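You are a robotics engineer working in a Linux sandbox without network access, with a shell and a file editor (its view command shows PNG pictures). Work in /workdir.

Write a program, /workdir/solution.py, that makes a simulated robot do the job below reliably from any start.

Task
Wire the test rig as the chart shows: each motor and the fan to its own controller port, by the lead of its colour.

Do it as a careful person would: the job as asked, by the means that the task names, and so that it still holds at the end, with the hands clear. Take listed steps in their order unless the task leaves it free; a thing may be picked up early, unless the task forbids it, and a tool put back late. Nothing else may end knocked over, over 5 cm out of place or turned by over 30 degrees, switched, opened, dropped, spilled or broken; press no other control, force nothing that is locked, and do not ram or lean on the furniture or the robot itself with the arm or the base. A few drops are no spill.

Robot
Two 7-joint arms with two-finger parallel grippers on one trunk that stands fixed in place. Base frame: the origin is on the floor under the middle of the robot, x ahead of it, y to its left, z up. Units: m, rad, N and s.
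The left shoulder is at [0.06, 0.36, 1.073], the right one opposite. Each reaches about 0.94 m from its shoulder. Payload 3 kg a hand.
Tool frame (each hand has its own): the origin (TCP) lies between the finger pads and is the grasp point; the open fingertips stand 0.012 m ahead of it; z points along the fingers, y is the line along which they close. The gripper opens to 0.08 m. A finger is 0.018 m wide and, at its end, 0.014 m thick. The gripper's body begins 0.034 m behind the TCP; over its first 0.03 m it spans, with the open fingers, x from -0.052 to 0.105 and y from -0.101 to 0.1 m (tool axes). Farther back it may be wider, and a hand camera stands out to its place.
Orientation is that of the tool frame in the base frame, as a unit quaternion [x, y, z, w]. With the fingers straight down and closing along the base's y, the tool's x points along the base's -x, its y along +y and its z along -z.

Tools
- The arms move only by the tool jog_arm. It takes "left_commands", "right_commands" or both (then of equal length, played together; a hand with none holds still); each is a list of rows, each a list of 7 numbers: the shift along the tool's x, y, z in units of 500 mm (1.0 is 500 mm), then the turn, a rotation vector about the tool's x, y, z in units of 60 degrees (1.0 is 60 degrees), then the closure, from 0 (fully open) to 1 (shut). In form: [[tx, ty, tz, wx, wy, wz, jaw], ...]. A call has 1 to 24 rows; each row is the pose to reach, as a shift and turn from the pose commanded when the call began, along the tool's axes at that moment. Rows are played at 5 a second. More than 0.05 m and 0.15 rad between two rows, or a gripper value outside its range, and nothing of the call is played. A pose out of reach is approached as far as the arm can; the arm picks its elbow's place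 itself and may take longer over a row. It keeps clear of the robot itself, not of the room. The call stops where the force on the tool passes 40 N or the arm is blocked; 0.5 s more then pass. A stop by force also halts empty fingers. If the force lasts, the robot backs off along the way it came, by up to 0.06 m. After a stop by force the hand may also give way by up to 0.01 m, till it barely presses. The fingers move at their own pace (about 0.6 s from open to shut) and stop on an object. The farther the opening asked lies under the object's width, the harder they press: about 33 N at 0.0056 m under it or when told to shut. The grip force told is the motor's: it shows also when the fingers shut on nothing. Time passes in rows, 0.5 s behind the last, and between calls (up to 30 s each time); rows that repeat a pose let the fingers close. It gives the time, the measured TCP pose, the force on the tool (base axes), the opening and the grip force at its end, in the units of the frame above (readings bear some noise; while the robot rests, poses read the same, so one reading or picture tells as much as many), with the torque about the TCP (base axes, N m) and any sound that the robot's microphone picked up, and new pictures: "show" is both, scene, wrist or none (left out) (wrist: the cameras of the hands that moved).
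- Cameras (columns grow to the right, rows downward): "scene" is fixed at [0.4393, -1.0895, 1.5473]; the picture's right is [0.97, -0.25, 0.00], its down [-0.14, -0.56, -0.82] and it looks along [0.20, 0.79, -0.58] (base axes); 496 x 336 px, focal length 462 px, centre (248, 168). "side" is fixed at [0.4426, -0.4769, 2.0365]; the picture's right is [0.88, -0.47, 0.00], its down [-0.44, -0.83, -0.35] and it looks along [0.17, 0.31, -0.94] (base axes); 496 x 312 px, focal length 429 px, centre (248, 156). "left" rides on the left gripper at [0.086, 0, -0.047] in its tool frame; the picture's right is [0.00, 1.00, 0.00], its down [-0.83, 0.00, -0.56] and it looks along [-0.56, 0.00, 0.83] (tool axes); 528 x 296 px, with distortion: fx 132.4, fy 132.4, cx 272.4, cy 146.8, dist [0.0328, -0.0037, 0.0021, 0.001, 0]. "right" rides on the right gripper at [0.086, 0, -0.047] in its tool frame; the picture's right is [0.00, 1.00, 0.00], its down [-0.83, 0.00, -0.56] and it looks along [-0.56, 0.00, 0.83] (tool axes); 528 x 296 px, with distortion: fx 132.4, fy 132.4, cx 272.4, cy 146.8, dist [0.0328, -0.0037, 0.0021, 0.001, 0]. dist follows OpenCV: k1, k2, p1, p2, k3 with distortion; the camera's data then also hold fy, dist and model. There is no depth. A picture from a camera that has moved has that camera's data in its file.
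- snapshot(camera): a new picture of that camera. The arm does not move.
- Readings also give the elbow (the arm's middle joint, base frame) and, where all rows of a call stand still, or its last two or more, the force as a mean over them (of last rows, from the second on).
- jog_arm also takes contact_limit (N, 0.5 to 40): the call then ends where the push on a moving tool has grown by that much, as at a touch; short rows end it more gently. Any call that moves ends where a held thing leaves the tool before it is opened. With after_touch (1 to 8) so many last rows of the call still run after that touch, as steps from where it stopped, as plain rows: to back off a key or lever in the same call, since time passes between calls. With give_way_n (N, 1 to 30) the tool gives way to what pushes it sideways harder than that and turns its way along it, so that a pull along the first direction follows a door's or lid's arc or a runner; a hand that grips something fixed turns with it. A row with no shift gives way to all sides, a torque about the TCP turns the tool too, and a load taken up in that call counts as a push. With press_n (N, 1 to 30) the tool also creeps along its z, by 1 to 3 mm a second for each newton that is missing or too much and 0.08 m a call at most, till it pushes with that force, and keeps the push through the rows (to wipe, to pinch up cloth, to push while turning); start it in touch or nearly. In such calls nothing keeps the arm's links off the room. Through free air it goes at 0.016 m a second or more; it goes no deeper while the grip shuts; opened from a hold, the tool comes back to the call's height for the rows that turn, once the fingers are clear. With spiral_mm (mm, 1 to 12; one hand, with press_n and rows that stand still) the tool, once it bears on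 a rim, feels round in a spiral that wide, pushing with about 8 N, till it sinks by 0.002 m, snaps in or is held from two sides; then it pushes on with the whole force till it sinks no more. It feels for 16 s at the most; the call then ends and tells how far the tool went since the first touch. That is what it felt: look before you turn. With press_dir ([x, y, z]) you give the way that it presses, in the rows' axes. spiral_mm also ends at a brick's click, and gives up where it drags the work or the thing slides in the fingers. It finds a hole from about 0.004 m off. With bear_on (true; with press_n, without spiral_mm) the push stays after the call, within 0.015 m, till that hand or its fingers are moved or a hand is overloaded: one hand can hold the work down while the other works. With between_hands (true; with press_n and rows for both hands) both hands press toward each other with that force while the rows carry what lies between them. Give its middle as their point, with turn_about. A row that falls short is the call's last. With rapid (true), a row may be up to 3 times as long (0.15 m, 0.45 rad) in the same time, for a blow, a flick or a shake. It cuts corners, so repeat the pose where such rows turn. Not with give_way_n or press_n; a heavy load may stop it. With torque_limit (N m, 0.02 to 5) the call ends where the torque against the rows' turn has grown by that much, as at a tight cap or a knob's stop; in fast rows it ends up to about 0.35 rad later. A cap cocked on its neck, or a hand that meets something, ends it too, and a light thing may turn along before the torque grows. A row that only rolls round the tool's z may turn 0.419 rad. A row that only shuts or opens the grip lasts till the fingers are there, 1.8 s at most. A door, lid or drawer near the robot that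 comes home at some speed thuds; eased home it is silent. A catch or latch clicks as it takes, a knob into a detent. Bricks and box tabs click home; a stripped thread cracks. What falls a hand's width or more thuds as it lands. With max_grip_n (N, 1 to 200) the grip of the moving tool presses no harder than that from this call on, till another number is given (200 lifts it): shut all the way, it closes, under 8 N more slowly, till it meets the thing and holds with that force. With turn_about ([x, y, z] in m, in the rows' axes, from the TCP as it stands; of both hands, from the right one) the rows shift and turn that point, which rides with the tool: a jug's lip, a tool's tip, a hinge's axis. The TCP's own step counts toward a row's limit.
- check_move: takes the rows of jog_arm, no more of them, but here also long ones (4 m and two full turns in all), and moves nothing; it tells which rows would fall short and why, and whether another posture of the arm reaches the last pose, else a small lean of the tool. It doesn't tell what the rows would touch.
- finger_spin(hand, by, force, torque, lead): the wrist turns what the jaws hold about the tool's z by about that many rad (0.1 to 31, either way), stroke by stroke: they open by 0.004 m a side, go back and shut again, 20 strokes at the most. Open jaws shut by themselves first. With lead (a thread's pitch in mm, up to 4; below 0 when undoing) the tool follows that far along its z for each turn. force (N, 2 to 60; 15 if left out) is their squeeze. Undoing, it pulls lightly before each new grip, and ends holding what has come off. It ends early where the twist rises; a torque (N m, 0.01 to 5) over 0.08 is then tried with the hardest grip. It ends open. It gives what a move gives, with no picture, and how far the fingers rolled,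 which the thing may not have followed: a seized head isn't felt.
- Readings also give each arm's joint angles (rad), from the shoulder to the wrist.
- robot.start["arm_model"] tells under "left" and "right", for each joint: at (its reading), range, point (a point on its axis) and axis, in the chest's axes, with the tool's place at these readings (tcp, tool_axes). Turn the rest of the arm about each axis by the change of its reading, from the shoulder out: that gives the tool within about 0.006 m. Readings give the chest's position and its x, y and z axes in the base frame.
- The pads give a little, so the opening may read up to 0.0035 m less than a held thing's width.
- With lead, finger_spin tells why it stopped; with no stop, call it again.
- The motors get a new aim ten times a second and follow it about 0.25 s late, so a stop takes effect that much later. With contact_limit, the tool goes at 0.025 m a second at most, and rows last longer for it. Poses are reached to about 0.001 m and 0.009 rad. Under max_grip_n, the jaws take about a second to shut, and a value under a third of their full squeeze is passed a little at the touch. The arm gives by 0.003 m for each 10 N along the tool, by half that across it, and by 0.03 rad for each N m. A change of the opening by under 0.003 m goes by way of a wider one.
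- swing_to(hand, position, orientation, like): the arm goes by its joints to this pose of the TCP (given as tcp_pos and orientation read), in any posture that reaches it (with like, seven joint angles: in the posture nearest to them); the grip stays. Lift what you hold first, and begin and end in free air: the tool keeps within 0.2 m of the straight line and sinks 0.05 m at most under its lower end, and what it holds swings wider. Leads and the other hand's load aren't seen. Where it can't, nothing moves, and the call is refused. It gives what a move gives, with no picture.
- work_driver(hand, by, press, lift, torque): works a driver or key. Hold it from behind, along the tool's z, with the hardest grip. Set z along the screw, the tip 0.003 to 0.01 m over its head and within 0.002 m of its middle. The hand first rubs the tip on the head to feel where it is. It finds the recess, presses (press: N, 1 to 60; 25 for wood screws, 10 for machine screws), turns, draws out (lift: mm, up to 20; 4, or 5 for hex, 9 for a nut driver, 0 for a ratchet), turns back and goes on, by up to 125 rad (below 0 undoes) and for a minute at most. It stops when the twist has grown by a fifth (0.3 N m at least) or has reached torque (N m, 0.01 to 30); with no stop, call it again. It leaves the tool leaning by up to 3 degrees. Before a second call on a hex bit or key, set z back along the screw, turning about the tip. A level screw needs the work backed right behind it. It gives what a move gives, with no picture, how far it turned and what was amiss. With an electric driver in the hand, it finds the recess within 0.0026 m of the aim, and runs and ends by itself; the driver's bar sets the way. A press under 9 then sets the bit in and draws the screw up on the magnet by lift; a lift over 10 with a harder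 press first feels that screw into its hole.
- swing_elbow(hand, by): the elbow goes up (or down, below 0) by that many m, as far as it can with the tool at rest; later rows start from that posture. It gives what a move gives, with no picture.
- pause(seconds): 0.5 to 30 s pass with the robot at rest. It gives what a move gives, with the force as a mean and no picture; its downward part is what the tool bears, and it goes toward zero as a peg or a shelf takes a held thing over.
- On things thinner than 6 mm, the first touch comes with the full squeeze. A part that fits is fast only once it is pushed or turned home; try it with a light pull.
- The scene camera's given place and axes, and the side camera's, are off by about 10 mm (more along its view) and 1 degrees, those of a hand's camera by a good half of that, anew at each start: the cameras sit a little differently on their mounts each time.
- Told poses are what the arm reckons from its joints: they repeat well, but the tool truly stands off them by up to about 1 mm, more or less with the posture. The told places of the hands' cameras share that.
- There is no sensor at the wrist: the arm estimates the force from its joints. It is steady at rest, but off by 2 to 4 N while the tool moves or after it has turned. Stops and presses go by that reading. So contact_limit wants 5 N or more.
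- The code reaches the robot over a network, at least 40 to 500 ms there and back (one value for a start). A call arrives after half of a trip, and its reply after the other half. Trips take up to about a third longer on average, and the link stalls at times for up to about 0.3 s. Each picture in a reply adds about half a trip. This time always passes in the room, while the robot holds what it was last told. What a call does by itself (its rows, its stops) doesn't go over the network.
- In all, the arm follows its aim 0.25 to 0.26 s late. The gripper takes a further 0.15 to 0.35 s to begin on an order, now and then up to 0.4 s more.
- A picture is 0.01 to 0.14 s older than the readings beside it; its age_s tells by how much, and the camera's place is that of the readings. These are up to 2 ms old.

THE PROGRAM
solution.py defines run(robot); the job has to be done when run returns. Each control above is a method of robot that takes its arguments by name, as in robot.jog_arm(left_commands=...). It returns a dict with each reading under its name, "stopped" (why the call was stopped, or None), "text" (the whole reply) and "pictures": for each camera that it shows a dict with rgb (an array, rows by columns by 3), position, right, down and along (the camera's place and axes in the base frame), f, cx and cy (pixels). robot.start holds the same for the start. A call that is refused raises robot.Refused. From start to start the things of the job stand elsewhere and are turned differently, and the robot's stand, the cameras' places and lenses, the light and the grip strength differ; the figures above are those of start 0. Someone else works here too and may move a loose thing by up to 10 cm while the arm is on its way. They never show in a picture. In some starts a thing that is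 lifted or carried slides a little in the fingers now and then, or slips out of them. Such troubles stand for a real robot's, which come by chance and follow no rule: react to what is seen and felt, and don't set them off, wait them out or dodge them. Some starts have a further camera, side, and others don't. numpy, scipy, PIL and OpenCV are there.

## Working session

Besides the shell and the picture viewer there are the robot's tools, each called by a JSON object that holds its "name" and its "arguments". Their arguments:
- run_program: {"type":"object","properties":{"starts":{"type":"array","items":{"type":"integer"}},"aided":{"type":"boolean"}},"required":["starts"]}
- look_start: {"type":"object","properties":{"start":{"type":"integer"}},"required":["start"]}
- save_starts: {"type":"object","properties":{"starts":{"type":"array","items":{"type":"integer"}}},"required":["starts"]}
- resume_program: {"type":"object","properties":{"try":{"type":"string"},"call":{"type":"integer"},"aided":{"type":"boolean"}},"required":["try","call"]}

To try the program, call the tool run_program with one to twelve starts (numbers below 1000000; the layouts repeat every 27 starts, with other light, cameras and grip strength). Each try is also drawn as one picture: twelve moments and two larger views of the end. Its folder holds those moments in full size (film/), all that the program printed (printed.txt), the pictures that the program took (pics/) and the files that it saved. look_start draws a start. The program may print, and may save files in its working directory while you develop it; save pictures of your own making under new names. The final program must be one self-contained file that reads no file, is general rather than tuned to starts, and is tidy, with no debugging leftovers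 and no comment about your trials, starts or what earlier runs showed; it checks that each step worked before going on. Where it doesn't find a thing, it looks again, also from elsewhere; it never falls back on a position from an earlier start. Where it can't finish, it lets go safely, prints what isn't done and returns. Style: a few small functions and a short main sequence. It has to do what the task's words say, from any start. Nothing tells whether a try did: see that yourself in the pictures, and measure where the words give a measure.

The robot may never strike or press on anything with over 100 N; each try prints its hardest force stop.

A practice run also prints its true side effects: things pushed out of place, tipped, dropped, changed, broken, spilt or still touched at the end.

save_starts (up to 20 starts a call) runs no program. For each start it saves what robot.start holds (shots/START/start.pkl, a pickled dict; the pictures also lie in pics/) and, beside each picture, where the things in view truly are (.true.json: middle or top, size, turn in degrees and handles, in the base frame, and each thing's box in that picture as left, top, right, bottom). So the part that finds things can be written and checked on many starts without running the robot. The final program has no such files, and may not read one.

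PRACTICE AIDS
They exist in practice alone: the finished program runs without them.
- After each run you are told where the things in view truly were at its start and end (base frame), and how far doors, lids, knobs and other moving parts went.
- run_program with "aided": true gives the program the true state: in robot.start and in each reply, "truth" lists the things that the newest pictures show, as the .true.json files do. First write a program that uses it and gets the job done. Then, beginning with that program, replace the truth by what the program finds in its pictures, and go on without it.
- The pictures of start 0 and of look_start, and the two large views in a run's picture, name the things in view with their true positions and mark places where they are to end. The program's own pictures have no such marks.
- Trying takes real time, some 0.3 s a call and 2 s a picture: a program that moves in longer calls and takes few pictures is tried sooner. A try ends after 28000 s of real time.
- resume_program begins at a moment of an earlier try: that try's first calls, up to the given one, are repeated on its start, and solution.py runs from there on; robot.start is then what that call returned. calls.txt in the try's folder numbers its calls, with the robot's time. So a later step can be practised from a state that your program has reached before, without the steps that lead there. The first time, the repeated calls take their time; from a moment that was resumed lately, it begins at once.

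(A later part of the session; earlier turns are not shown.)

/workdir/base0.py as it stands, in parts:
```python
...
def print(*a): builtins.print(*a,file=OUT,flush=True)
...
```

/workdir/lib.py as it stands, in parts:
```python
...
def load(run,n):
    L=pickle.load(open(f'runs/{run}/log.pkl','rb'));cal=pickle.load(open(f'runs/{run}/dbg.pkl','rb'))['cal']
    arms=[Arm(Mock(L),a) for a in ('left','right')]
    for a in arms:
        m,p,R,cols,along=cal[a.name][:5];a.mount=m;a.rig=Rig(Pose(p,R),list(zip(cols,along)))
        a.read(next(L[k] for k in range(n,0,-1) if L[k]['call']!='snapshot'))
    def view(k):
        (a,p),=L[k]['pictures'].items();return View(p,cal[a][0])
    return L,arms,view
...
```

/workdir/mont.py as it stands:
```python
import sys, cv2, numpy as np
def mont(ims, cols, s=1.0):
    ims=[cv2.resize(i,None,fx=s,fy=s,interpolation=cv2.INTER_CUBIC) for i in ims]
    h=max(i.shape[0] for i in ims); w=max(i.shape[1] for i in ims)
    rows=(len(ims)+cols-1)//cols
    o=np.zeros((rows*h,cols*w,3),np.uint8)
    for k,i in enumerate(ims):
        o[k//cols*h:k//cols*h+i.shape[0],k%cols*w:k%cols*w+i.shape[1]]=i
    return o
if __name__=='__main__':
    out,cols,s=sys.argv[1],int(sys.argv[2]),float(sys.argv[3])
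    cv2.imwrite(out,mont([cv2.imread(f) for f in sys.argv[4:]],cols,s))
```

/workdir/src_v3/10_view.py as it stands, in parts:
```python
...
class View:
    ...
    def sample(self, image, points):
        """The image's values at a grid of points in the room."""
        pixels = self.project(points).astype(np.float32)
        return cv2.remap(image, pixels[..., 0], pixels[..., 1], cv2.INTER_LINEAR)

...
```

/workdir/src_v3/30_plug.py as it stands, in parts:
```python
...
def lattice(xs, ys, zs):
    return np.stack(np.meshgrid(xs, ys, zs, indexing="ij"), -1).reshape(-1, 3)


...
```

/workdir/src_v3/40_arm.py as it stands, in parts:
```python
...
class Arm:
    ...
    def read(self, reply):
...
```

{"name": "run_program", "arguments": {"starts": [16,17,18,20,22,23,24,25,34,35,37,38], "aided": true}}

```text
start 16: the program ran to its end; ended at 1118 s after 630 calls; force stops 0; side effects: none; picture: runs/011_start16/film.png
truly, at the start (base frame, m): red lead middle [0.641, 0.262, 0.743]; red plug middle [0.718, 0.333, 0.746], turned -76.0 degrees; red plug middle [0.742, 0.236, 0.746], turned -76.0 degrees; blue lead middle [0.576, 0.043, 0.743]; blue plug middle [0.677, 0.065, 0.747], turned -108.0 degrees; blue plug middle [0.65, -0.033, 0.746], turned -108.0 degrees; yellow lead middle [0.67, 0.044, 0.743]; yellow plug middle [0.772, 0.065, 0.746], turned -107.0 degrees; yellow plug middle [0.743, -0.031, 0.746], turned -107.0 degrees; green lead middle [0.609, -0.157, 0.743]; green plug middle [0.714, -0.152, 0.746], turned -116.0 degrees; green plug middle [0.67, -0.242, 0.746], turned -116.0 degrees; orange lead middle [0.56, -0.382, 0.743]; orange plug middle [0.63, -0.305, 0.746], turned -71.0 degrees; orange plug middle [0.663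, -0.399, 0.746], turned -71.0 degrees
truly, at the end (base frame, m): red lead middle [0.695, 0.14, 0.757]; red plug middle [0.782, 0.21, 0.771], turned -90.0 degrees; red plug middle [0.782, 0.071, 0.771], turned -90.0 degrees; blue lead middle [0.696, 0.081, 0.766]; blue plug middle [0.782, 0.023, 0.771], turned 90.0 degrees; blue plug middle [0.782, 0.139, 0.771], turned -88.0 degrees; yellow lead middle [0.704, -0.114, 0.755]; yellow plug middle [0.782, -0.024, 0.77], turned -93.0 degrees; yellow plug middle [0.782, -0.19, 0.77], turned -90.0 degrees; green lead middle [0.701, -0.167, 0.754]; green plug middle [0.782, -0.073, 0.77], turned -90.0 degrees; green plug middle [0.782, -0.255, 0.77], turned -91.0 degrees; orange lead middle [0.702, -0.222, 0.76]; orange plug middle [0.782, -0.122, 0.771], turned -87.0 degrees; orange plug middle [0.782, -0.32, 0.77], turned -90.0 degrees

start 17: the program ran to its end; ended at 493 s after 290 calls; force stops 0; side effects: none; picture: runs/011_start17/film.png
truly, at the start (base frame, m): red lead middle [0.588, 0.192, 0.743]; red plug middle [0.634, 0.286, 0.746], turned -55.0 degrees; red plug middle [0.692, 0.204, 0.746], turned -55.0 degrees; blue lead middle [0.658, 0.043, 0.743]; blue plug middle [0.713, 0.131, 0.746], turned -61.0 degrees; blue plug middle [0.762, 0.044, 0.746], turned -60.0 degrees; yellow lead middle [0.654, -0.166, 0.747]; yellow plug middle [0.734, -0.1, 0.746], turned -80.0 degrees; yellow plug middle [0.751, -0.198, 0.746], turned -80.0 degrees; green lead middle [0.556, -0.064, 0.743]; green plug middle [0.657, -0.039, 0.746], turned -105.0 degrees; green plug middle [0.632, -0.135, 0.746], turned -105.0 degrees; orange lead middle [0.589, -0.303, 0.743]; orange plug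 middle [0.693, -0.3, 0.746], turned -117.0 degrees; orange plug middle [0.647, -0.389, 0.746], turned -117.0 degrees
truly, at the end (base frame, m): red lead middle [0.695, 0.14, 0.758]; red plug middle [0.782, 0.21, 0.77], turned -90.0 degrees; red plug middle [0.782, 0.071, 0.77], turned -90.0 degrees; blue lead middle [0.693, 0.081, 0.756]; blue plug middle [0.782, 0.14, 0.77], turned -90.0 degrees; blue plug middle [0.782, 0.023, 0.77], turned -90.0 degrees; yellow lead middle [0.698, -0.108, 0.759]; yellow plug middle [0.782, -0.025, 0.77], turned -90.0 degrees; yellow plug middle [0.782, -0.19, 0.77], turned -91.0 degrees; green lead middle [0.7, -0.164, 0.76]; green plug middle [0.782, -0.073, 0.771], turned -90.0 degrees; green plug middle [0.782, -0.255, 0.771], turned -90.0 degrees; orange lead middle [0.703, -0.22, 0.759]; orange plug middle [0.782, -0.121, 0.771], turned -89.0 degrees; orange plug middle [0.782, -0.32, 0.77], turned -90.0 degrees

start 18: the program ran to its end; ended at 545 s after 335 calls; force stops 0; side effects: none; picture: runs/011_start18/film.png
truly, at the start (base frame, m): red lead middle [0.621, 0.316, 0.743]; red plug middle [0.725, 0.32, 0.746], turned -117.0 degrees; red plug middle [0.68, 0.23, 0.746], turned -117.0 degrees; blue lead middle [0.629, 0.129, 0.743]; blue plug middle [0.724, 0.171, 0.746], turned -95.0 degrees; blue plug middle [0.716, 0.071, 0.746], turned -95.0 degrees; yellow lead middle [0.665, -0.004, 0.743]; yellow plug middle [0.769, 0.0, 0.746], turned -117.0 degrees; yellow plug middle [0.724, -0.09, 0.746], turned -117.0 degrees; green lead middle [0.648, -0.187, 0.743]; green plug middle [0.761, -0.163, 0.746], turned -124.0 degrees; green plug middle [0.705, -0.246, 0.746], turned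 -124.0 degrees; orange lead middle [0.521, -0.201, 0.739]; orange plug middle [0.624, -0.191, 0.747], turned -113.0 degrees; orange plug middle [0.585, -0.283, 0.746], turned -113.0 degrees
truly, at the end (base frame, m): red lead middle [0.695, 0.142, 0.757]; red plug middle [0.782, 0.209, 0.77], turned -90.0 degrees; red plug middle [0.782, 0.071, 0.77], turned -90.0 degrees; blue lead middle [0.693, 0.082, 0.753]; blue plug middle [0.782, 0.14, 0.768], turned -90.0 degrees; blue plug middle [0.782, 0.023, 0.77], turned -91.0 degrees; yellow lead middle [0.697, -0.108, 0.758]; yellow plug middle [0.782, -0.025, 0.77], turned -90.0 degrees; yellow plug middle [0.782, -0.19, 0.771], turned -90.0 degrees; green lead middle [0.707, -0.183, 0.758]; green plug middle [0.782, -0.073, 0.77], turned -90.0 degrees; green plug middle [0.782, -0.255, 0.77], turned -91.0 degrees; orange lead middle [0.703, -0.22, 0.757]; orange plug middle [0.782, -0.122, 0.77], turned -88.0 degrees; orange plug middle [0.782, -0.32, 0.77], turned -91.0 degrees

start 20: the program ran to its end; ended at 550 s after 292 calls; force stops 0; side effects: none; picture: runs/011_start20/film.png
truly, at the start (base frame, m): red lead middle [0.58, 0.153, 0.743]; red plug middle [0.674, 0.196, 0.746], turned -94.0 degrees; red plug middle [0.667, 0.096, 0.746], turned -94.0 degrees; blue lead middle [0.528, 0.021, 0.741]; blue plug middle [0.626, 0.054, 0.746], turned -100.0 degrees; blue plug middle [0.609, -0.044, 0.746], turned -100.0 degrees; yellow lead middle [0.643, -0.06, 0.743]; yellow plug middle [0.718, 0.003, 0.746], turned -73.0 degrees; yellow plug middle [0.747, -0.093, 0.746], turned -73.0 degrees; green lead middle [0.553, -0.159, 0.742]; green plug middle [0.652, -0.127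, 0.746], turned -101.0 degrees; green plug middle [0.633, -0.225, 0.747], turned -101.0 degrees; orange lead middle [0.627, -0.264, 0.743]; orange plug middle [0.731, -0.269, 0.746], turned -121.0 degrees; orange plug middle [0.679, -0.354, 0.746], turned -121.0 degrees
truly, at the end (base frame, m): red lead middle [0.695, 0.141, 0.754]; red plug middle [0.782, 0.209, 0.77], turned -90.0 degrees; red plug middle [0.782, 0.071, 0.768], turned -90.0 degrees; blue lead middle [0.693, 0.081, 0.757]; blue plug middle [0.782, 0.139, 0.77], turned -90.0 degrees; blue plug middle [0.782, 0.023, 0.771], turned -90.0 degrees; yellow lead middle [0.698, -0.101, 0.755]; yellow plug middle [0.782, -0.025, 0.77], turned -89.0 degrees; yellow plug middle [0.782, -0.19, 0.769], turned -90.0 degrees; green lead middle [0.7, -0.163, 0.756]; green plug middle [0.782, -0.073, 0.77], turned -90.0 degrees; green plug middle [0.782, -0.255, 0.771], turned -91.0 degrees; orange lead middle [0.703, -0.22, 0.757]; orange plug middle [0.782, -0.121, 0.77], turned -89.0 degrees; orange plug middle [0.782, -0.32, 0.77], turned -90.0 degrees

start 22: the program ran to its end; ended at 538 s after 338 calls; force stops 0; side effects: none; picture: runs/011_start22/film.png
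truly, at the start (base frame, m): red lead middle [0.554, 0.117, 0.742]; red plug middle [0.643, 0.171, 0.746], turned -87.0 degrees; red plug middle [0.647, 0.071, 0.746], turned -87.0 degrees; blue lead middle [0.555, -0.015, 0.743]; blue plug middle [0.652, 0.023, 0.746], turned -97.0 degrees; blue plug middle [0.64, -0.076, 0.747], turned -97.0 degrees; yellow lead middle [0.657, -0.093, 0.743]; yellow plug middle [0.75, -0.046, 0.746], turned -92.0 degrees; yellow plug middle [0.747, -0.146, 0.746], turned -92.0 degrees; green lead middle [0.601, -0.285, 0.743]; green plug middle [0.693, -0.237, 0.746], turned -91.0 degrees; green plug middle [0.691, -0.337, 0.746], turned -91.0 degrees; orange lead middle [0.676, -0.466, 0.743]; orange plug middle [0.747, -0.389, 0.746], turned -71.0 degrees; orange plug middle [0.779, -0.484, 0.746], turned -71.0 degrees
truly, at the end (base frame, m): red lead middle [0.695, 0.041, 0.758]; red plug middle [0.783, 0.11, 0.77], turned -90.0 degrees; red plug middle [0.782, -0.029, 0.77], turned -90.0 degrees; blue lead middle [0.693, -0.018, 0.755]; blue plug middle [0.782, 0.04, 0.77], turned -90.0 degrees; blue plug middle [0.782, -0.077, 0.769], turned -90.0 degrees; yellow lead middle [0.7, -0.202, 0.758]; yellow plug middle [0.782, -0.125, 0.77], turned -90.0 degrees; yellow plug middle [0.782, -0.29, 0.77], turned -91.0 degrees; green lead middle [0.701, -0.262, 0.755]; green plug middle [0.782, -0.173, 0.77], turned -89.0 degrees; green plug middle [0.782, -0.355, 0.77], turned -90.0 degrees; orange lead middle [0.702, -0.32, 0.76]; orange plug middle [0.782, -0.221, 0.77], turned -90.0 degrees; orange plug middle [0.782, -0.42, 0.769], turned -90.0 degrees

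start 23: the program ran to its end; ended at 631 s after 396 calls; force stops 0; side effects: none; picture: runs/011_start23/film.png
truly, at the start (base frame, m): red lead middle [0.657, 0.173, 0.743]; red plug middle [0.73, 0.249, 0.746], turned -72.0 degrees; red plug middle [0.76, 0.153, 0.746], turned -72.0 degrees; blue lead middle [0.567, -0.036, 0.743]; blue plug middle [0.668, -0.01, 0.746], turned -104.0 degrees; blue plug middle [0.643, -0.107, 0.746], turned -104.0 degrees; yellow lead middle [0.664, -0.051, 0.745]; yellow plug middle [0.752, -0.005, 0.746], turned -87.0 degrees; yellow plug middle [0.757, -0.105, 0.746], turned -87.0 degrees; green lead middle [0.597, -0.264, 0.743]; green plug middle [0.681, -0.201, 0.746], turned -82.0 degrees; green plug middle [0.695, -0.3, 0.746], turned -82.0 degrees; orange lead middle [0.669, -0.397, 0.743]; orange plug middle [0.773, -0.403, 0.746], turned -122.0 degrees; orange plug middle [0.72, -0.488, 0.746], turned -122.0 degrees
truly, at the end (base frame, m): red lead middle [0.694, 0.091, 0.758]; red plug middle [0.782, 0.16, 0.77], turned -90.0 degrees; red plug middle [0.782, 0.021, 0.77], turned -90.0 degrees; blue lead middle [0.694, 0.021, 0.756]; blue plug middle [0.782, 0.09, 0.77], turned -89.0 degrees; blue plug middle [0.782, -0.027, 0.771], turned -90.0 degrees; yellow lead middle [0.705, -0.145, 0.76]; yellow plug middle [0.782, -0.075, 0.771], turned -89.0 degrees; yellow plug middle [0.782, -0.24, 0.77], turned -90.0 degrees; green lead middle [0.701, -0.219, 0.756]; green plug middle [0.782, -0.123, 0.77], turned -89.0 degrees; green plug middle [0.782, -0.305, 0.77], turned -91.0 degrees; orange lead middle [0.706, -0.269, 0.754]; orange plug middle [0.782, -0.171, 0.769], turned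 -89.0 degrees; orange plug middle [0.782, -0.37, 0.77], turned -90.0 degrees

start 24: the program ran to its end; ended at 538 s after 287 calls; force stops 0; side effects: none; picture: runs/011_start24/film.png
truly, at the start (base frame, m): red lead middle [0.66, 0.254, 0.743]; red plug middle [0.728, 0.332, 0.746], turned -70.0 degrees; red plug middle [0.763, 0.238, 0.746], turned -70.0 degrees; blue lead middle [0.588, 0.022, 0.744]; blue plug middle [0.691, 0.041, 0.747], turned -108.0 degrees; blue plug middle [0.659, -0.055, 0.746], turned -109.0 degrees; yellow lead middle [0.654, 0.044, 0.743]; yellow plug middle [0.734, 0.11, 0.746], turned -80.0 degrees; yellow plug middle [0.752, 0.011, 0.746], turned -80.0 degrees; green lead middle [0.654, -0.174, 0.743]; green plug middle [0.739, -0.114, 0.746], turned -84.0 degrees; green plug middle [0.75, -0.214, 0.746], turned -84.0 degrees; orange lead middle [0.563, -0.3, 0.743]; orange plug middle [0.663, -0.27, 0.746], turned -102.0 degrees; orange plug middle [0.643, -0.368, 0.746], turned -101.0 degrees
truly, at the end (base frame, m): red lead middle [0.738, 0.091, 0.764]; red plug middle [0.782, 0.21, 0.77], turned -89.0 degrees; red plug middle [0.782, 0.07, 0.77], turned -88.0 degrees; blue lead middle [0.716, 0.033, 0.764]; blue plug middle [0.753, -0.059, 0.75], turned -169.0 degrees; blue plug middle [0.782, 0.023, 0.77], turned -90.0 degrees; yellow lead middle [0.743, -0.07, 0.769]; yellow plug middle [0.782, -0.026, 0.771], turned -88.0 degrees; yellow plug middle [0.782, -0.189, 0.77], turned -94.0 degrees; green lead middle [0.701, -0.164, 0.756]; green plug middle [0.782, -0.073, 0.77], turned -89.0 degrees; green plug middle [0.782, -0.255, 0.77], turned -90.0 degrees; orange lead middle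 [0.703, -0.22, 0.758]; orange plug middle [0.782, -0.121, 0.77], turned -89.0 degrees; orange plug middle [0.782, -0.32, 0.77], turned -90.0 degrees
Not wired: blue (no loose plug is in sight and within reach).

start 25: the program ran to its end; ended at 534 s after 335 calls; force stops 0; side effects: none; picture: runs/011_start25/film.png
truly, at the start (base frame, m): red lead middle [0.635, 0.235, 0.743]; red plug middle [0.729, 0.279, 0.746], turned -93.0 degrees; red plug middle [0.724, 0.179, 0.746], turned -93.0 degrees; blue lead middle [0.585, -0.032, 0.744]; blue plug middle [0.679, 0.016, 0.747], turned -91.0 degrees; blue plug middle [0.675, -0.085, 0.746], turned -92.0 degrees; yellow lead middle [0.672, 0.04, 0.743]; yellow plug middle [0.772, 0.068, 0.746], turned -103.0 degrees; yellow plug middle [0.75, -0.03, 0.746], turned -103.0 degrees; green lead middle [0.588, -0.221, 0.743]; green plug middle [0.687, -0.187, 0.746], turned -99.0 degrees; green plug middle [0.671, -0.285, 0.746], turned -99.0 degrees; orange lead middle [0.709, -0.451, 0.743]; orange plug middle [0.753, -0.357, 0.746], turned -54.0 degrees; orange plug middle [0.812, -0.437, 0.746], turned -54.0 degrees
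truly, at the end (base frame, m): red lead middle [0.695, 0.09, 0.757]; red plug middle [0.782, 0.16, 0.77], turned -89.0 degrees; red plug middle [0.782, 0.021, 0.771], turned -90.0 degrees; blue lead middle [0.693, 0.031, 0.757]; blue plug middle [0.782, 0.09, 0.771], turned -89.0 degrees; blue plug middle [0.782, -0.027, 0.77], turned -90.0 degrees; yellow lead middle [0.717, -0.129, 0.77]; yellow plug middle [0.779, 0.01, 0.753], turned -39.0 degrees; yellow plug middle [0.782, -0.24, 0.77], turned -91.0 degrees; green lead middle [0.7, -0.214, 0.757]; green plug middle [0.782, -0.123, 0.77], turned -90.0 degrees; green plug middle [0.782, -0.305, 0.77], turned -90.0 degrees; orange lead middle [0.704, -0.272, 0.756]; orange plug middle [0.782, -0.171, 0.77], turned -89.0 degrees; orange plug middle [0.782, -0.37, 0.771], turned -90.0 degrees
Not wired: yellow (no loose plug is in sight and within reach).

start 34: the program ran to its end; ended at 673 s after 386 calls; force stops 0; side effects: none; picture: runs/011_start34/film.png
truly, at the start (base frame, m): red lead middle [0.663, 0.248, 0.743]; red plug middle [0.767, 0.261, 0.746], turned -112.0 degrees; red plug middle [0.73, 0.168, 0.746], turned -112.0 degrees; blue lead middle [0.597, 0.03, 0.744]; blue plug middle [0.676, 0.097, 0.746], turned -79.0 degrees; blue plug middle [0.697, -0.001, 0.747], turned -79.0 degrees; yellow lead middle [0.675, 0.001, 0.743]; yellow plug middle [0.773, 0.038, 0.746], turned -98.0 degrees; yellow plug middle [0.759, -0.062, 0.746], turned -98.0 degrees; green lead middle [0.635, -0.147, 0.743]; green plug middle [0.739, -0.14, 0.746], turned -115.0 degrees; green plug middle [0.697, -0.231, 0.746], turned -115.0 degrees; orange lead middle [0.633, -0.378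, 0.743]; orange plug middle [0.726, -0.331, 0.746], turned -92.0 degrees; orange plug middle [0.723, -0.431, 0.746], turned -92.0 degrees
truly, at the end (base frame, m): red lead middle [0.695, 0.09, 0.758]; red plug middle [0.782, 0.16, 0.77], turned -90.0 degrees; red plug middle [0.782, 0.021, 0.77], turned -90.0 degrees; blue lead middle [0.693, 0.031, 0.757]; blue plug middle [0.782, 0.089, 0.77], turned -90.0 degrees; blue plug middle [0.782, -0.027, 0.771], turned -90.0 degrees; yellow lead middle [0.698, -0.158, 0.758]; yellow plug middle [0.782, -0.075, 0.77], turned -90.0 degrees; yellow plug middle [0.782, -0.24, 0.77], turned -90.0 degrees; green lead middle [0.7, -0.214, 0.755]; green plug middle [0.782, -0.123, 0.77], turned -89.0 degrees; green plug middle [0.782, -0.305, 0.77], turned -90.0 degrees; orange lead middle [0.703, -0.27, 0.759]; orange plug middle [0.782, -0.171, 0.771], turned -90.0 degrees; orange plug middle [0.782, -0.37, 0.771], turned -91.0 degrees

start 35: the program ran to its end; ended at 543 s after 291 calls; force stops 0; side effects: none; picture: runs/011_start35/film.png
truly, at the start (base frame, m): red lead middle [0.522, 0.119, 0.742]; red plug middle [0.609, 0.177, 0.746], turned -85.0 degrees; red plug middle [0.617, 0.077, 0.746], turned -84.0 degrees; blue lead middle [0.56, 0.049, 0.743]; blue plug middle [0.628, 0.126, 0.746], turned -75.0 degrees; blue plug middle [0.668, 0.012, 0.747], turned -85.0 degrees; yellow lead middle [0.651, -0.002, 0.743]; yellow plug middle [0.714, 0.081, 0.746], turned -68.0 degrees; yellow plug middle [0.755, -0.01, 0.746], turned -65.0 degrees; green lead middle [0.654, -0.189, 0.743]; green plug middle [0.742, -0.132, 0.746], turned -84.0 degrees; green plug middle [0.748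, -0.232, 0.746], turned -87.0 degrees; orange lead middle [0.635, -0.23, 0.744]; orange plug middle [0.731, -0.191, 0.746], turned -96.0 degrees; orange plug middle [0.72, -0.29, 0.746], turned -96.0 degrees
truly, at the end (base frame, m): red lead middle [0.694, 0.141, 0.759]; red plug middle [0.782, 0.21, 0.77], turned -90.0 degrees; red plug middle [0.782, 0.071, 0.77], turned -90.0 degrees; blue lead middle [0.693, 0.08, 0.756]; blue plug middle [0.782, 0.139, 0.77], turned -89.0 degrees; blue plug middle [0.782, 0.023, 0.77], turned -90.0 degrees; yellow lead middle [0.697, -0.102, 0.754]; yellow plug middle [0.782, -0.025, 0.769], turned -90.0 degrees; yellow plug middle [0.782, -0.189, 0.77], turned -93.0 degrees; green lead middle [0.7, -0.164, 0.756]; green plug middle [0.782, -0.073, 0.77], turned -89.0 degrees; green plug middle [0.782, -0.255, 0.77], turned -91.0 degrees; orange lead middle [0.703, -0.22, 0.758]; orange plug middle [0.782, -0.121, 0.77], turned -90.0 degrees; orange plug middle [0.782, -0.32, 0.77], turned -91.0 degrees

start 37: the program ran to its end; ended at 498 s after 313 calls; force stops 0; side effects: none; picture: runs/011_start37/film.png
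truly, at the start (base frame, m): red lead middle [0.668, 0.222, 0.743]; red plug middle [0.731, 0.305, 0.746], turned -66.0 degrees; red plug middle [0.772, 0.214, 0.746], turned -66.0 degrees; blue lead middle [0.645, 0.083, 0.743]; blue plug middle [0.726, 0.148, 0.746], turned -80.0 degrees; blue plug middle [0.744, 0.05, 0.746], turned -80.0 degrees; yellow lead middle [0.654, -0.048, 0.743]; yellow plug middle [0.749, -0.005, 0.746], turned -94.0 degrees; yellow plug middle [0.741, -0.105, 0.746], turned -94.0 degrees; green lead middle [0.635, -0.102, 0.744]; green plug middle [0.731, -0.061, 0.746], turned -95.0 degrees; green plug middle [0.722, -0.161, 0.746], turned -95.0 degrees; orange lead middle [0.538, -0.212, 0.742]; orange plug middle [0.642, -0.208, 0.746], turned -117.0 degrees; orange plug middle [0.597, -0.298, 0.746], turned -117.0 degrees
truly, at the end (base frame, m): red lead middle [0.694, 0.14, 0.759]; red plug middle [0.782, 0.21, 0.771], turned -90.0 degrees; red plug middle [0.782, 0.071, 0.77], turned -90.0 degrees; blue lead middle [0.693, 0.081, 0.756]; blue plug middle [0.782, 0.14, 0.77], turned -90.0 degrees; blue plug middle [0.782, 0.023, 0.77], turned -90.0 degrees; yellow lead middle [0.701, -0.123, 0.757]; yellow plug middle [0.782, -0.026, 0.77], turned -89.0 degrees; yellow plug middle [0.782, -0.19, 0.77], turned -90.0 degrees; green lead middle [0.701, -0.153, 0.76]; green plug middle [0.782, -0.073, 0.77], turned -90.0 degrees; green plug middle [0.782, -0.254, 0.771], turned -92.0 degrees; orange lead middle [0.702, -0.22, 0.762]; orange plug middle [0.782, -0.121, 0.77], turned -89.0 degrees; orange plug middle [0.782, -0.32, 0.771], turned -90.0 degrees

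start 38: the program ran to its end; ended at 496 s after 293 calls; force stops 0; side effects: none; picture: runs/011_start38/film.png
truly, at the start (base frame, m): red lead middle [0.548, 0.208, 0.742]; red plug middle [0.605, 0.295, 0.746], turned -62.0 degrees; red plug middle [0.652, 0.207, 0.747], turned -62.0 degrees; blue lead middle [0.523, 0.1, 0.741]; blue plug middle [0.617, 0.145, 0.746], turned -93.0 degrees; blue plug middle [0.612, 0.045, 0.746], turned -93.0 degrees; yellow lead middle [0.673, 0.2, 0.743]; yellow plug middle [0.773, 0.229, 0.746], turned -103.0 degrees; yellow plug middle [0.751, 0.131, 0.746], turned -103.0 degrees; green lead middle [0.564, -0.106, 0.743]; green plug middle [0.631, -0.027, 0.746], turned -69.0 degrees; green plug middle [0.667, -0.12, 0.746], turned -69.0 degrees; orange lead middle [0.583, -0.213, 0.743]; orange plug middle [0.687, -0.21, 0.746], turned -117.0 degrees; orange plug middle [0.642, -0.299, 0.746], turned -117.0 degrees
truly, at the end (base frame, m): red lead middle [0.695, 0.24, 0.757]; red plug middle [0.783, 0.31, 0.77], turned -90.0 degrees; red plug middle [0.782, 0.171, 0.771], turned -90.0 degrees; blue lead middle [0.693, 0.181, 0.758]; blue plug middle [0.782, 0.239, 0.77], turned -89.0 degrees; blue plug middle [0.782, 0.123, 0.771], turned -90.0 degrees; yellow lead middle [0.698, -0.006, 0.756]; yellow plug middle [0.782, 0.075, 0.77], turned -90.0 degrees; yellow plug middle [0.782, -0.09, 0.771], turned -91.0 degrees; green lead middle [0.7, -0.064, 0.758]; green plug middle [0.782, 0.027, 0.77], turned -90.0 degrees; green plug middle [0.782, -0.155, 0.77], turned -91.0 degrees; orange lead middle [0.702, -0.121, 0.761]; orange plug middle [0.782, -0.021, 0.77], turned -90.0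 degrees; orange plug middle [0.782, -0.22, 0.771], turned -90.0 degrees
```

```bash
cd /workdir && python sm.py 011_start16 011_start24 011_start25 011_start34 011_start23
```

```text
== 011_start16
[96] L blue 1: @0.690 -0.043 -51° c0.10 e0.00 k0.10 yaw-51  <106:row 8: touch> dz5.0 TROUBLE something is in the fingers' way
[139] L blue 1: @0.679 -0.052 -43° z0.7629 up-21.4 mis0.95 ERR[-3. -8.5 14.7 -2.5 16.8 10.6] TROUBLE what was seen is no loose blue plug MISSING {3}
[207] L blue 1: @0.679 -0.052 -43° z0.7636 up-20.4 mis0.96 ERR[-4.2 -8.4 15.3 -2.3 15.8 10.1] TROUBLE what was seen is no loose blue plug MISSING {6} MISSING {6}
[229] L yellow 4: @0.758 0.041 42° c1.95 e0.25 k0.00 yaw38 cord-55 STAGE 0.714 0.010 8 w3.0 BADFIND blue 0.648 -0.061 -69 [-4.5 0.6 -7.5 -0. 3. -1.5]
[251] L red 2: @0.741 0.236 14° w15.3 held(0.4 0.2 0°) push 4s(1.0 -0.6 0.8) OK BADFIND blue 0.648 -0.061 -69 [-4.1 0.4 -7.5 -0. 3. -1.5]
[275] L red 0: @0.711 0.288 56° w15.3 held(-0.1 0.3 0°) push 4s(1.3 -0.6 0.8) OK BADFIND blue 0.648 -0.060 -69 [-5.3 0.9 -7.5 -0. 3. -1.5]
[299] R yellow 4: @0.710 0.018 34° w15.3 held(-1.2 0.5 4°) push 5s(0.8 -0.1 1.1) OK BADFIND blue 0.678 -0.076 -76 [-2.6 -0.4 -8.1 -0.1 -6. 2. ] MISSING {6} BADFIND blue 0.678 -0.076 -76 [-2.6 -0.4 -8.1 -0.1 -6. 2. ] MISSING {6} BADFIND blue 0.678 -0.076 -76 [-2.6 -0.4 -8.1 -0.1 -6. 2. ]
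[332] R blue 3: @0.686 -0.077 -69° z0.7555 up-0.5 mis0.93 cov0.09 ERR[-1. 7.9 1.4 -0.6 -5.5 10.2] TROUBLE what was seen is no loose blue plug BADFIND blue 0.701 -0.080 7 [-0.4 -4.6 -0.7 0. 0. 21.4] BADFIND blue 0.678 -0.075 -76 [-3.4 -0.2 -8.2 -0.1 -6. 2. ]
[346] R blue 3: @0.685 -0.077 -69° z0.7573 up1.1 mis1.06 cov0.08 ERR[-0.9 6. 3.2 -0.4 -7. 9.9] TROUBLE what was seen is no loose blue plug BADFIND blue 0.678 -0.076 -76 [-2.7 -0.3 -8.1 -0.1 -6. 2. ] MISSING {6} BADFIND blue 0.704 -0.076 178 [ 1.4 0.8 -0.7 -0. -0. -167.2] BADFIND blue 0.678 -0.076 -76 [-2.7 -0.3 -8.1 -0.1 -6. 2. ] MISSING {6} BADFIND blue 0.678 -0.076 -76 [-2.7 -0.3 -8.1 -0.1 -6. 2. ]
[368] R blue 3: @0.682 -0.078 -80° z0.7525 up-6.7 mis0.59 ERR[-0.1 2.9 -1.5 0.1 0.7 -1.2] c0.55 e0.47 k0.08 yaw-69 entry[-16. 42.]  w2.9 TROUBLE the fingers did not shut on the lead alone <380:row 2: touch>
[388] L blue 1: @0.716 -0.070 0° c0.96 e0.67 k0.29 yaw-23 entry[-42. 17.]  w0.0 TROUBLE the fingers did not shut on the lead alone
[407] R blue 3: @0.690 -0.097 -113° c1.24 e0.67 k0.57 yaw-90 entry[-0. 45.]  w0.0 TROUBLE the fingers did not shut on the lead alone
[425] L blue 1: @0.740 -0.102 -20° c3.81 e0.92 k1.19 yaw-43 cord-70 entry[-39. 2.] STAGE 0.714 0.015 -3 w2.5
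[447] R blue 3: @0.679 -0.096 -95° c0.77 e0.27 k0.50 yaw-95 entry[ 4. 45.]  <457:row 7: touch> dz8.9 TROUBLE something is in the fingers' way
[465] R blue 3: @0.679 -0.096 -95° c2.38 e0.68 k0.00 yaw-102 cord-50 entry[-34. 7.] STAGE 0.716 -0.132 -19 <475:row 16: touch> dz13.3 TROUBLE something is in the fingers' way
[482] L blue 1: @0.679 -0.064 -71° c0.14 e0.00 k0.14 yaw-71  w15.4 held(1.1 1.9 5°) push 5s(-0.0 -0.7 0.9) OK
[507] R blue 3: @0.685 -0.102 -115° c3.14 e0.45 k0.99 yaw-115 entry[-10. 38.] STAGE 0.671 0.023 -23 w12.4 TIP OVER <520:row 7: touch> BADFIND blue 0.695 -0.091 -106 [ -1.3 2.6 -1.8 1.5 -1.6 -88.7]
[526] R blue 3: @0.697 -0.094 -98° mis0.50 cov0.07 ERR[ 1.7 0.5 -1.1 1.4 -1.7 -79.8] c2.99 e1.12 k0.17 yaw-53 cord-55 entry[-15. 20.] STAGE 0.716 0.023 -19 dz2.8 w0.0 TROUBLE the fingers did not shut on the lead alone BADFIND blue 0.684 -0.099 -106 [ 1.3 -0.7 -1.7 0. 0. 176.2]
[545] R blue 3: @0.686 -0.101 -97° mis0.36 cov0.08 ERR[ 0.1 -2.7 -1.4 -0. -0. -173.8] c2.51 e0.77 k0.04 yaw-78 cord-45 entry[-34. -7.] STAGE 0.716 0.023 -19 w3.2 BADFIND blue 0.714 0.017 -39 [ 1. -1.7 -4.8 4.6 0.1 176.2]
[567] L blue 3: @0.713 0.015 -37° z0.7495 up2.1 ERR[ 0.8 0.2 -1.6 8. 0. 178.5] w15.6 held(-0.4 7.8 -0°) <582:the left tool went since the first touch: [0.0, -0.0028, 0.0057]> push 17s(-7.0 -2.5 5.8) <583:the left tool went since the first touch: [0.0, -0.0047, -0.0018]> push 34s(-7.0 -7.2 4.1) NOT IN BADFIND blue 0.686 0.016 -47 [ 1.8 -1.2 -4.8 4.7 0. 179.8] MISSING {6} BADFIND blue 0.686 0.016 -47 [ 1.8 -1.2 -4.8 4.7 0. 179.8] MISSING {6} BADFIND blue 0.686 0.016 -47 [ 1.8 -1.2 -4.8 4.7 0. 179.8]
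[603] L blue 3: @0.686 0.014 -49° z0.7495 up2.8 ERR[ 0.2 -0.2 -1.5 9. 0. 177.7] w15.3 held(-1.0 0.8 0°) push 6s(0.3 -0.6 0.8) OK END 26 wall 1443.8470249176025 cpu 82.881478353
== 011_start24
[217] R yellow 7: @0.751 0.011 12° w15.2 held(1.9 0.4 -0°) push 7s(-0.1 0.7 1.0) OK BADFIND blue 0.746 -0.046 -76 [ -1. 3. -8.4 1. -24. -4.9]
[242] L blue 1: @0.744 -0.050 -64° z0.7512 up-22.7 ERR[-0.2 0. -2. -3. -0.7 6.9] c4.24 e1.14 k1.40 yaw-26 cord-35 entry[-40. 20.] STAGE 0.684 0.063 -12 w0.0 TROUBLE the fingers did not shut on the lead alone BADFIND blue 0.755 -0.054 -84 [ -2.7 2.1 -7.6 0.2 -19. -1.4]
[261] R blue 3: @0.661 -0.068 -79° w15.0 held(0.8 1.4 0°) push 4s(0.3 0.6 0.2) OK GAVE UP ['blue'] no loose plug is in sight and within reach wall 686.9217505455017 cpu 44.240019192
== 011_start25
 BADFIND orange 0.813 -0.444 0 [ -3. -5.9 -0.3 0. 0. -36. ]
[96] L red 2: @0.741 0.168 58° c2.03 e0.33 k0.00 yaw53 cord-70 STAGE 0.715 0.052 11 w2.1
[167] R green 8: @0.678 -0.285 -49° c0.84 e0.15 k0.69 yaw-49 entry[-17. 19.]  w15.0 held(-1.8 0.9 -1°) push 4s(1.2 0.3 0.1) OK
[191] R orange 9: @0.781 -0.401 -49° c2.39 e0.69 k0.00 yaw-24 cord-70 STAGE 0.716 -0.340 -9 w2.3
[261] L blue 1: @0.694 -0.086 -40° c0.01 e0.00 k0.01 yaw-40  w15.0 held(-1.1 1.4 4°) push 5s(0.6 0.4 0.8) OK
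[286] R yellow 4: @0.745 -0.007 56° c2.03 e0.33 k0.00 yaw49 cord-70 STAGE 0.716 -0.085 11 w2.3
[309] R blue 3: @0.679 -0.127 -67° c0.22 e0.12 k0.10 yaw-67 entry[-18. -8.]  w15.0 held(-0.4 0.1 -2°) push 5s(0.6 0.8 0.6) OK BADFIND yellow 0.783 0.014 59 [ 8.6 -0.5 -3.3 -2.3 -30.9 8.4] GAVE UP ['yellow'] no loose plug is in sight and within reach wall 747.830792427063 cpu 52.91200898
== 011_start34
[120] R orange 6: @0.727 -0.328 -16° c0.03 e0.00 k0.03 yaw-15  w15.3 held(-0.4 1.1 -0°) push 4s(0.6 -0.7 1.0) OK
[195] L red 0: @0.767 0.262 -22° c1.00 e0.00 k0.00 yaw-22 STAGE 0.715 0.248 -4 w15.3
[218] L red 0: @0.716 0.248 -6° c1.00 e0.00 k0.00 yaw-6 STAGE 0.715 0.278 -1 w15.3
[241] R blue 3: @0.735 -0.056 -27° c1.00 e0.00 k0.00 yaw-27 STAGE 0.715 -0.027 -5 w15.4
[263] R yellow 4: @0.754 -0.018 51° c2.03 e0.33 k0.00 yaw44 cord-70 STAGE 0.715 -0.100 10 w2.9
[360] L red 0: @0.709 0.237 58° w15.3 held(-2.1 1.2 -0°) push 5s(2.2 -0.2 0.2) OK END 14 wall 810.8734612464905 cpu 55.944031678
== 011_start23
[71] R orange 6: @0.772 -0.402 -32° c1.95 e0.25 k0.00 yaw-32 cord-55 STAGE 0.714 -0.359 -6 w2.7
[118] L blue 1: @0.667 -0.009 -14° c0.70 e0.00 k0.70 yaw-14  w15.1 held(0.7 1.1 -2°) push 4s(1.4 -0.6 0.2) OK
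[143] R green 5: @0.683 -0.199 29° c1.00 e0.67 k0.33 yaw6 entry[-45. -5.]  w0.6 TROUBLE the fingers did not shut on the lead alone
[162] R green 5: @0.709 -0.190 28° c0.53 e0.12 k0.41 yaw29 entry[ 10. -18.]  w15.1 held(1.3 1.8 0°) push 5s(0.5 -0.6 0.9) OK
[212] R yellow 7: @0.735 -0.063 -44° c0.40 e0.40 k0.00 yaw-22  w15.1 held(0.8 1.0 -1°) push 4s(0.4 -0.7 -0.0) OK
[237] R yellow 4: @0.760 -0.002 51° c2.03 e0.33 k0.00 yaw32 cord-70 STAGE 0.714 -0.069 10 w2.3
[308] L red 0: @0.729 0.233 50° c0.40 e0.40 k0.00 yaw27  w15.1 held(2.1 0.8 0°) push 4s(-0.8 -1.0 1.2) OK
[332] R blue 3: @0.697 -0.160 -67° c0.74 e0.47 k0.27 yaw-55 entry[-26. 37.]  w2.5 TROUBLE the fingers did not shut on the lead alone
[351] R blue 3: @0.711 -0.168 -66° z0.7464 up-6.3 cov0.14 c2.63 e0.83 k0.10 yaw-44 cord-45 entry[-32. 31.] STAGE 0.714 -0.026 -13 dz3.2 w0.0 TROUBLE the fingers did not shut on the lead alone
[369] R blue 3: @0.712 -0.141 -49° mis0.29 cov0.12 c0.67 e0.15 k0.52 yaw-49 entry[-16. 19.]  w15.1 held(2.1 2.2 3°) push 4s(-0.1 -0.8 0.6) OK END 15 wall 852.8464553356171 cpu 59.852665603
```

```bash
cd /workdir && cat > plan_seq.py <<'E'
# plan views at each LOOK of a run
exec(open('lib.py').read())
import re
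run=sys.argv[1];sel=[int(x) for x in sys.argv[2].split('-')] if len(sys.argv)>2 else [0,99]
L,arms,view=load(run,50)
ims=[];lines=open(f'runs/{run}/out.txt').read().split('\n')
looks=[]
prev=''
for l in lines:
    m=re.match(r'\[(\d+)\] (LOOK|STEP) (.*)',l)
    if not m: continue
    if m[2]=='LOOK' and prev!='LOOK':looks.append([int(m[1]),''])
    if m[2]=='STEP':looks[-1][1]=' '.join(m[3].split()[:3])
    prev=m[2]
y0=arms[0].rig.seats[4].p[1]+float(sys.argv[3]) if len(sys.argv)>3 else arms[0].rig.seats[4].p[1]
W=float(sys.argv[4]) if len(sys.argv)>4 else .36
s=265/W;H=int(.29*s)
for n,t in looks[sel[0]:sel[-1]+1]:
    V=[view(k) for k in range(n-4,n+1) if L[k]['call']=='snapshot'][-2:]
    ys=y0+W-np.arange(530)/s
    g=lattice(.82-np.arange(H)/s,ys,[.75]).reshape(H,530,3)
    A=[(v.sample(v.rgb,g)[...,::-1]*255).astype(np.uint8) for v in V];c=(ys>0).sum()
    im=np.hstack([A[0][:,:c],A[1][:,c:]]);cv2.putText(im,f'{n} next {t}',(3,H-6),0,.55,(0,0,0),2);ims.append(im)
cv2.imwrite('v/a.png',mont(ims,3));print(len(looks))
E
python plan_seq.py 011_start24
```

```text
11
```

View /workdir/v/a.png

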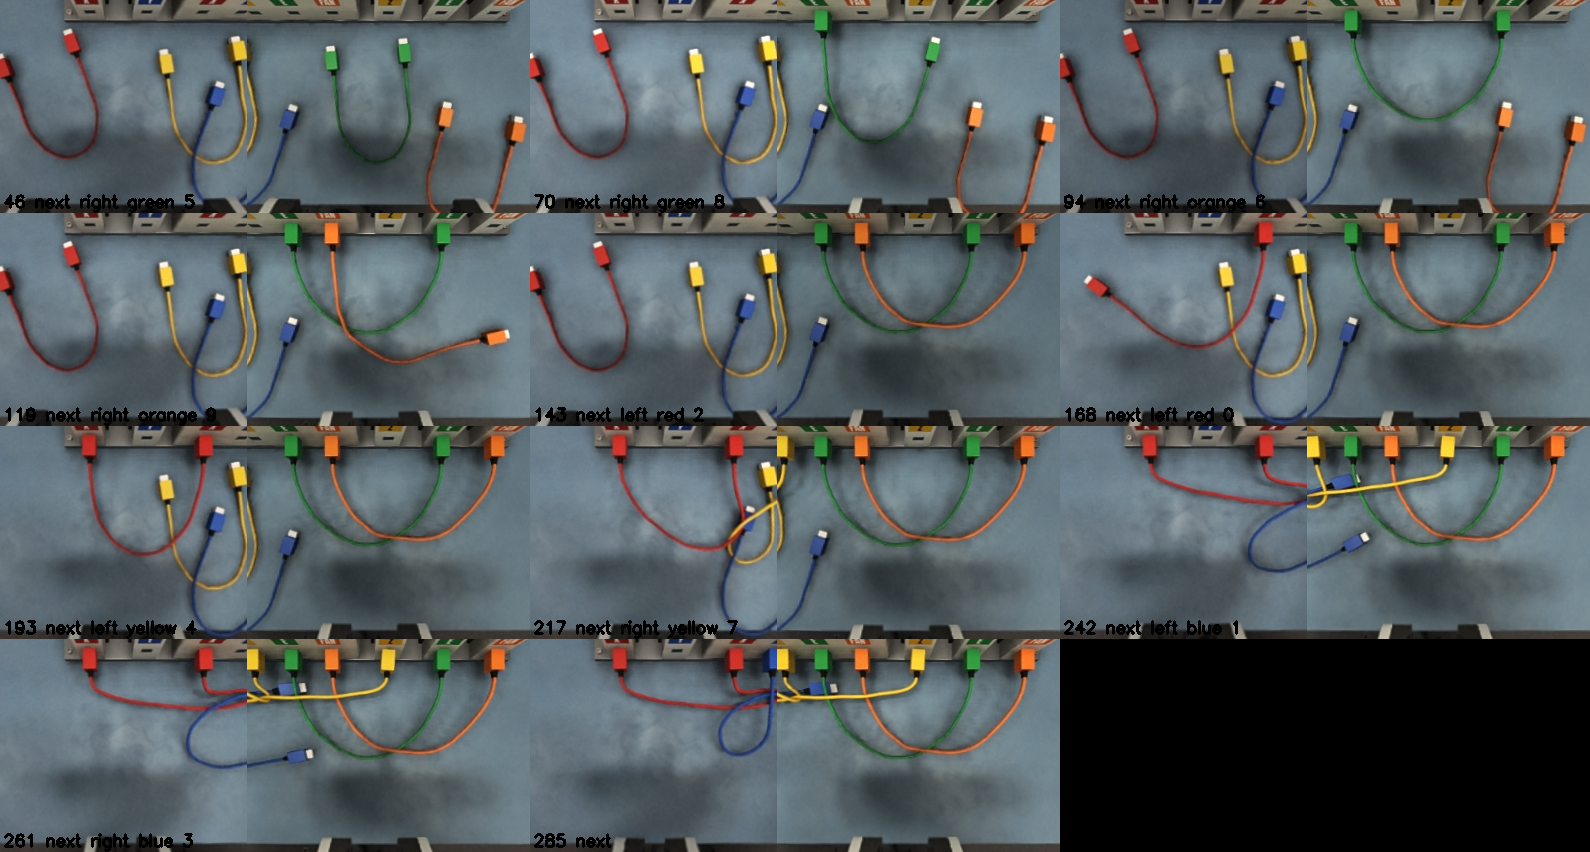

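```bash
cd /workdir && python plan_seq.py 011_start25 && cp v/a.png v/b.png && python plan_seq.py 011_start16 0-14
```

```text
13
27
```

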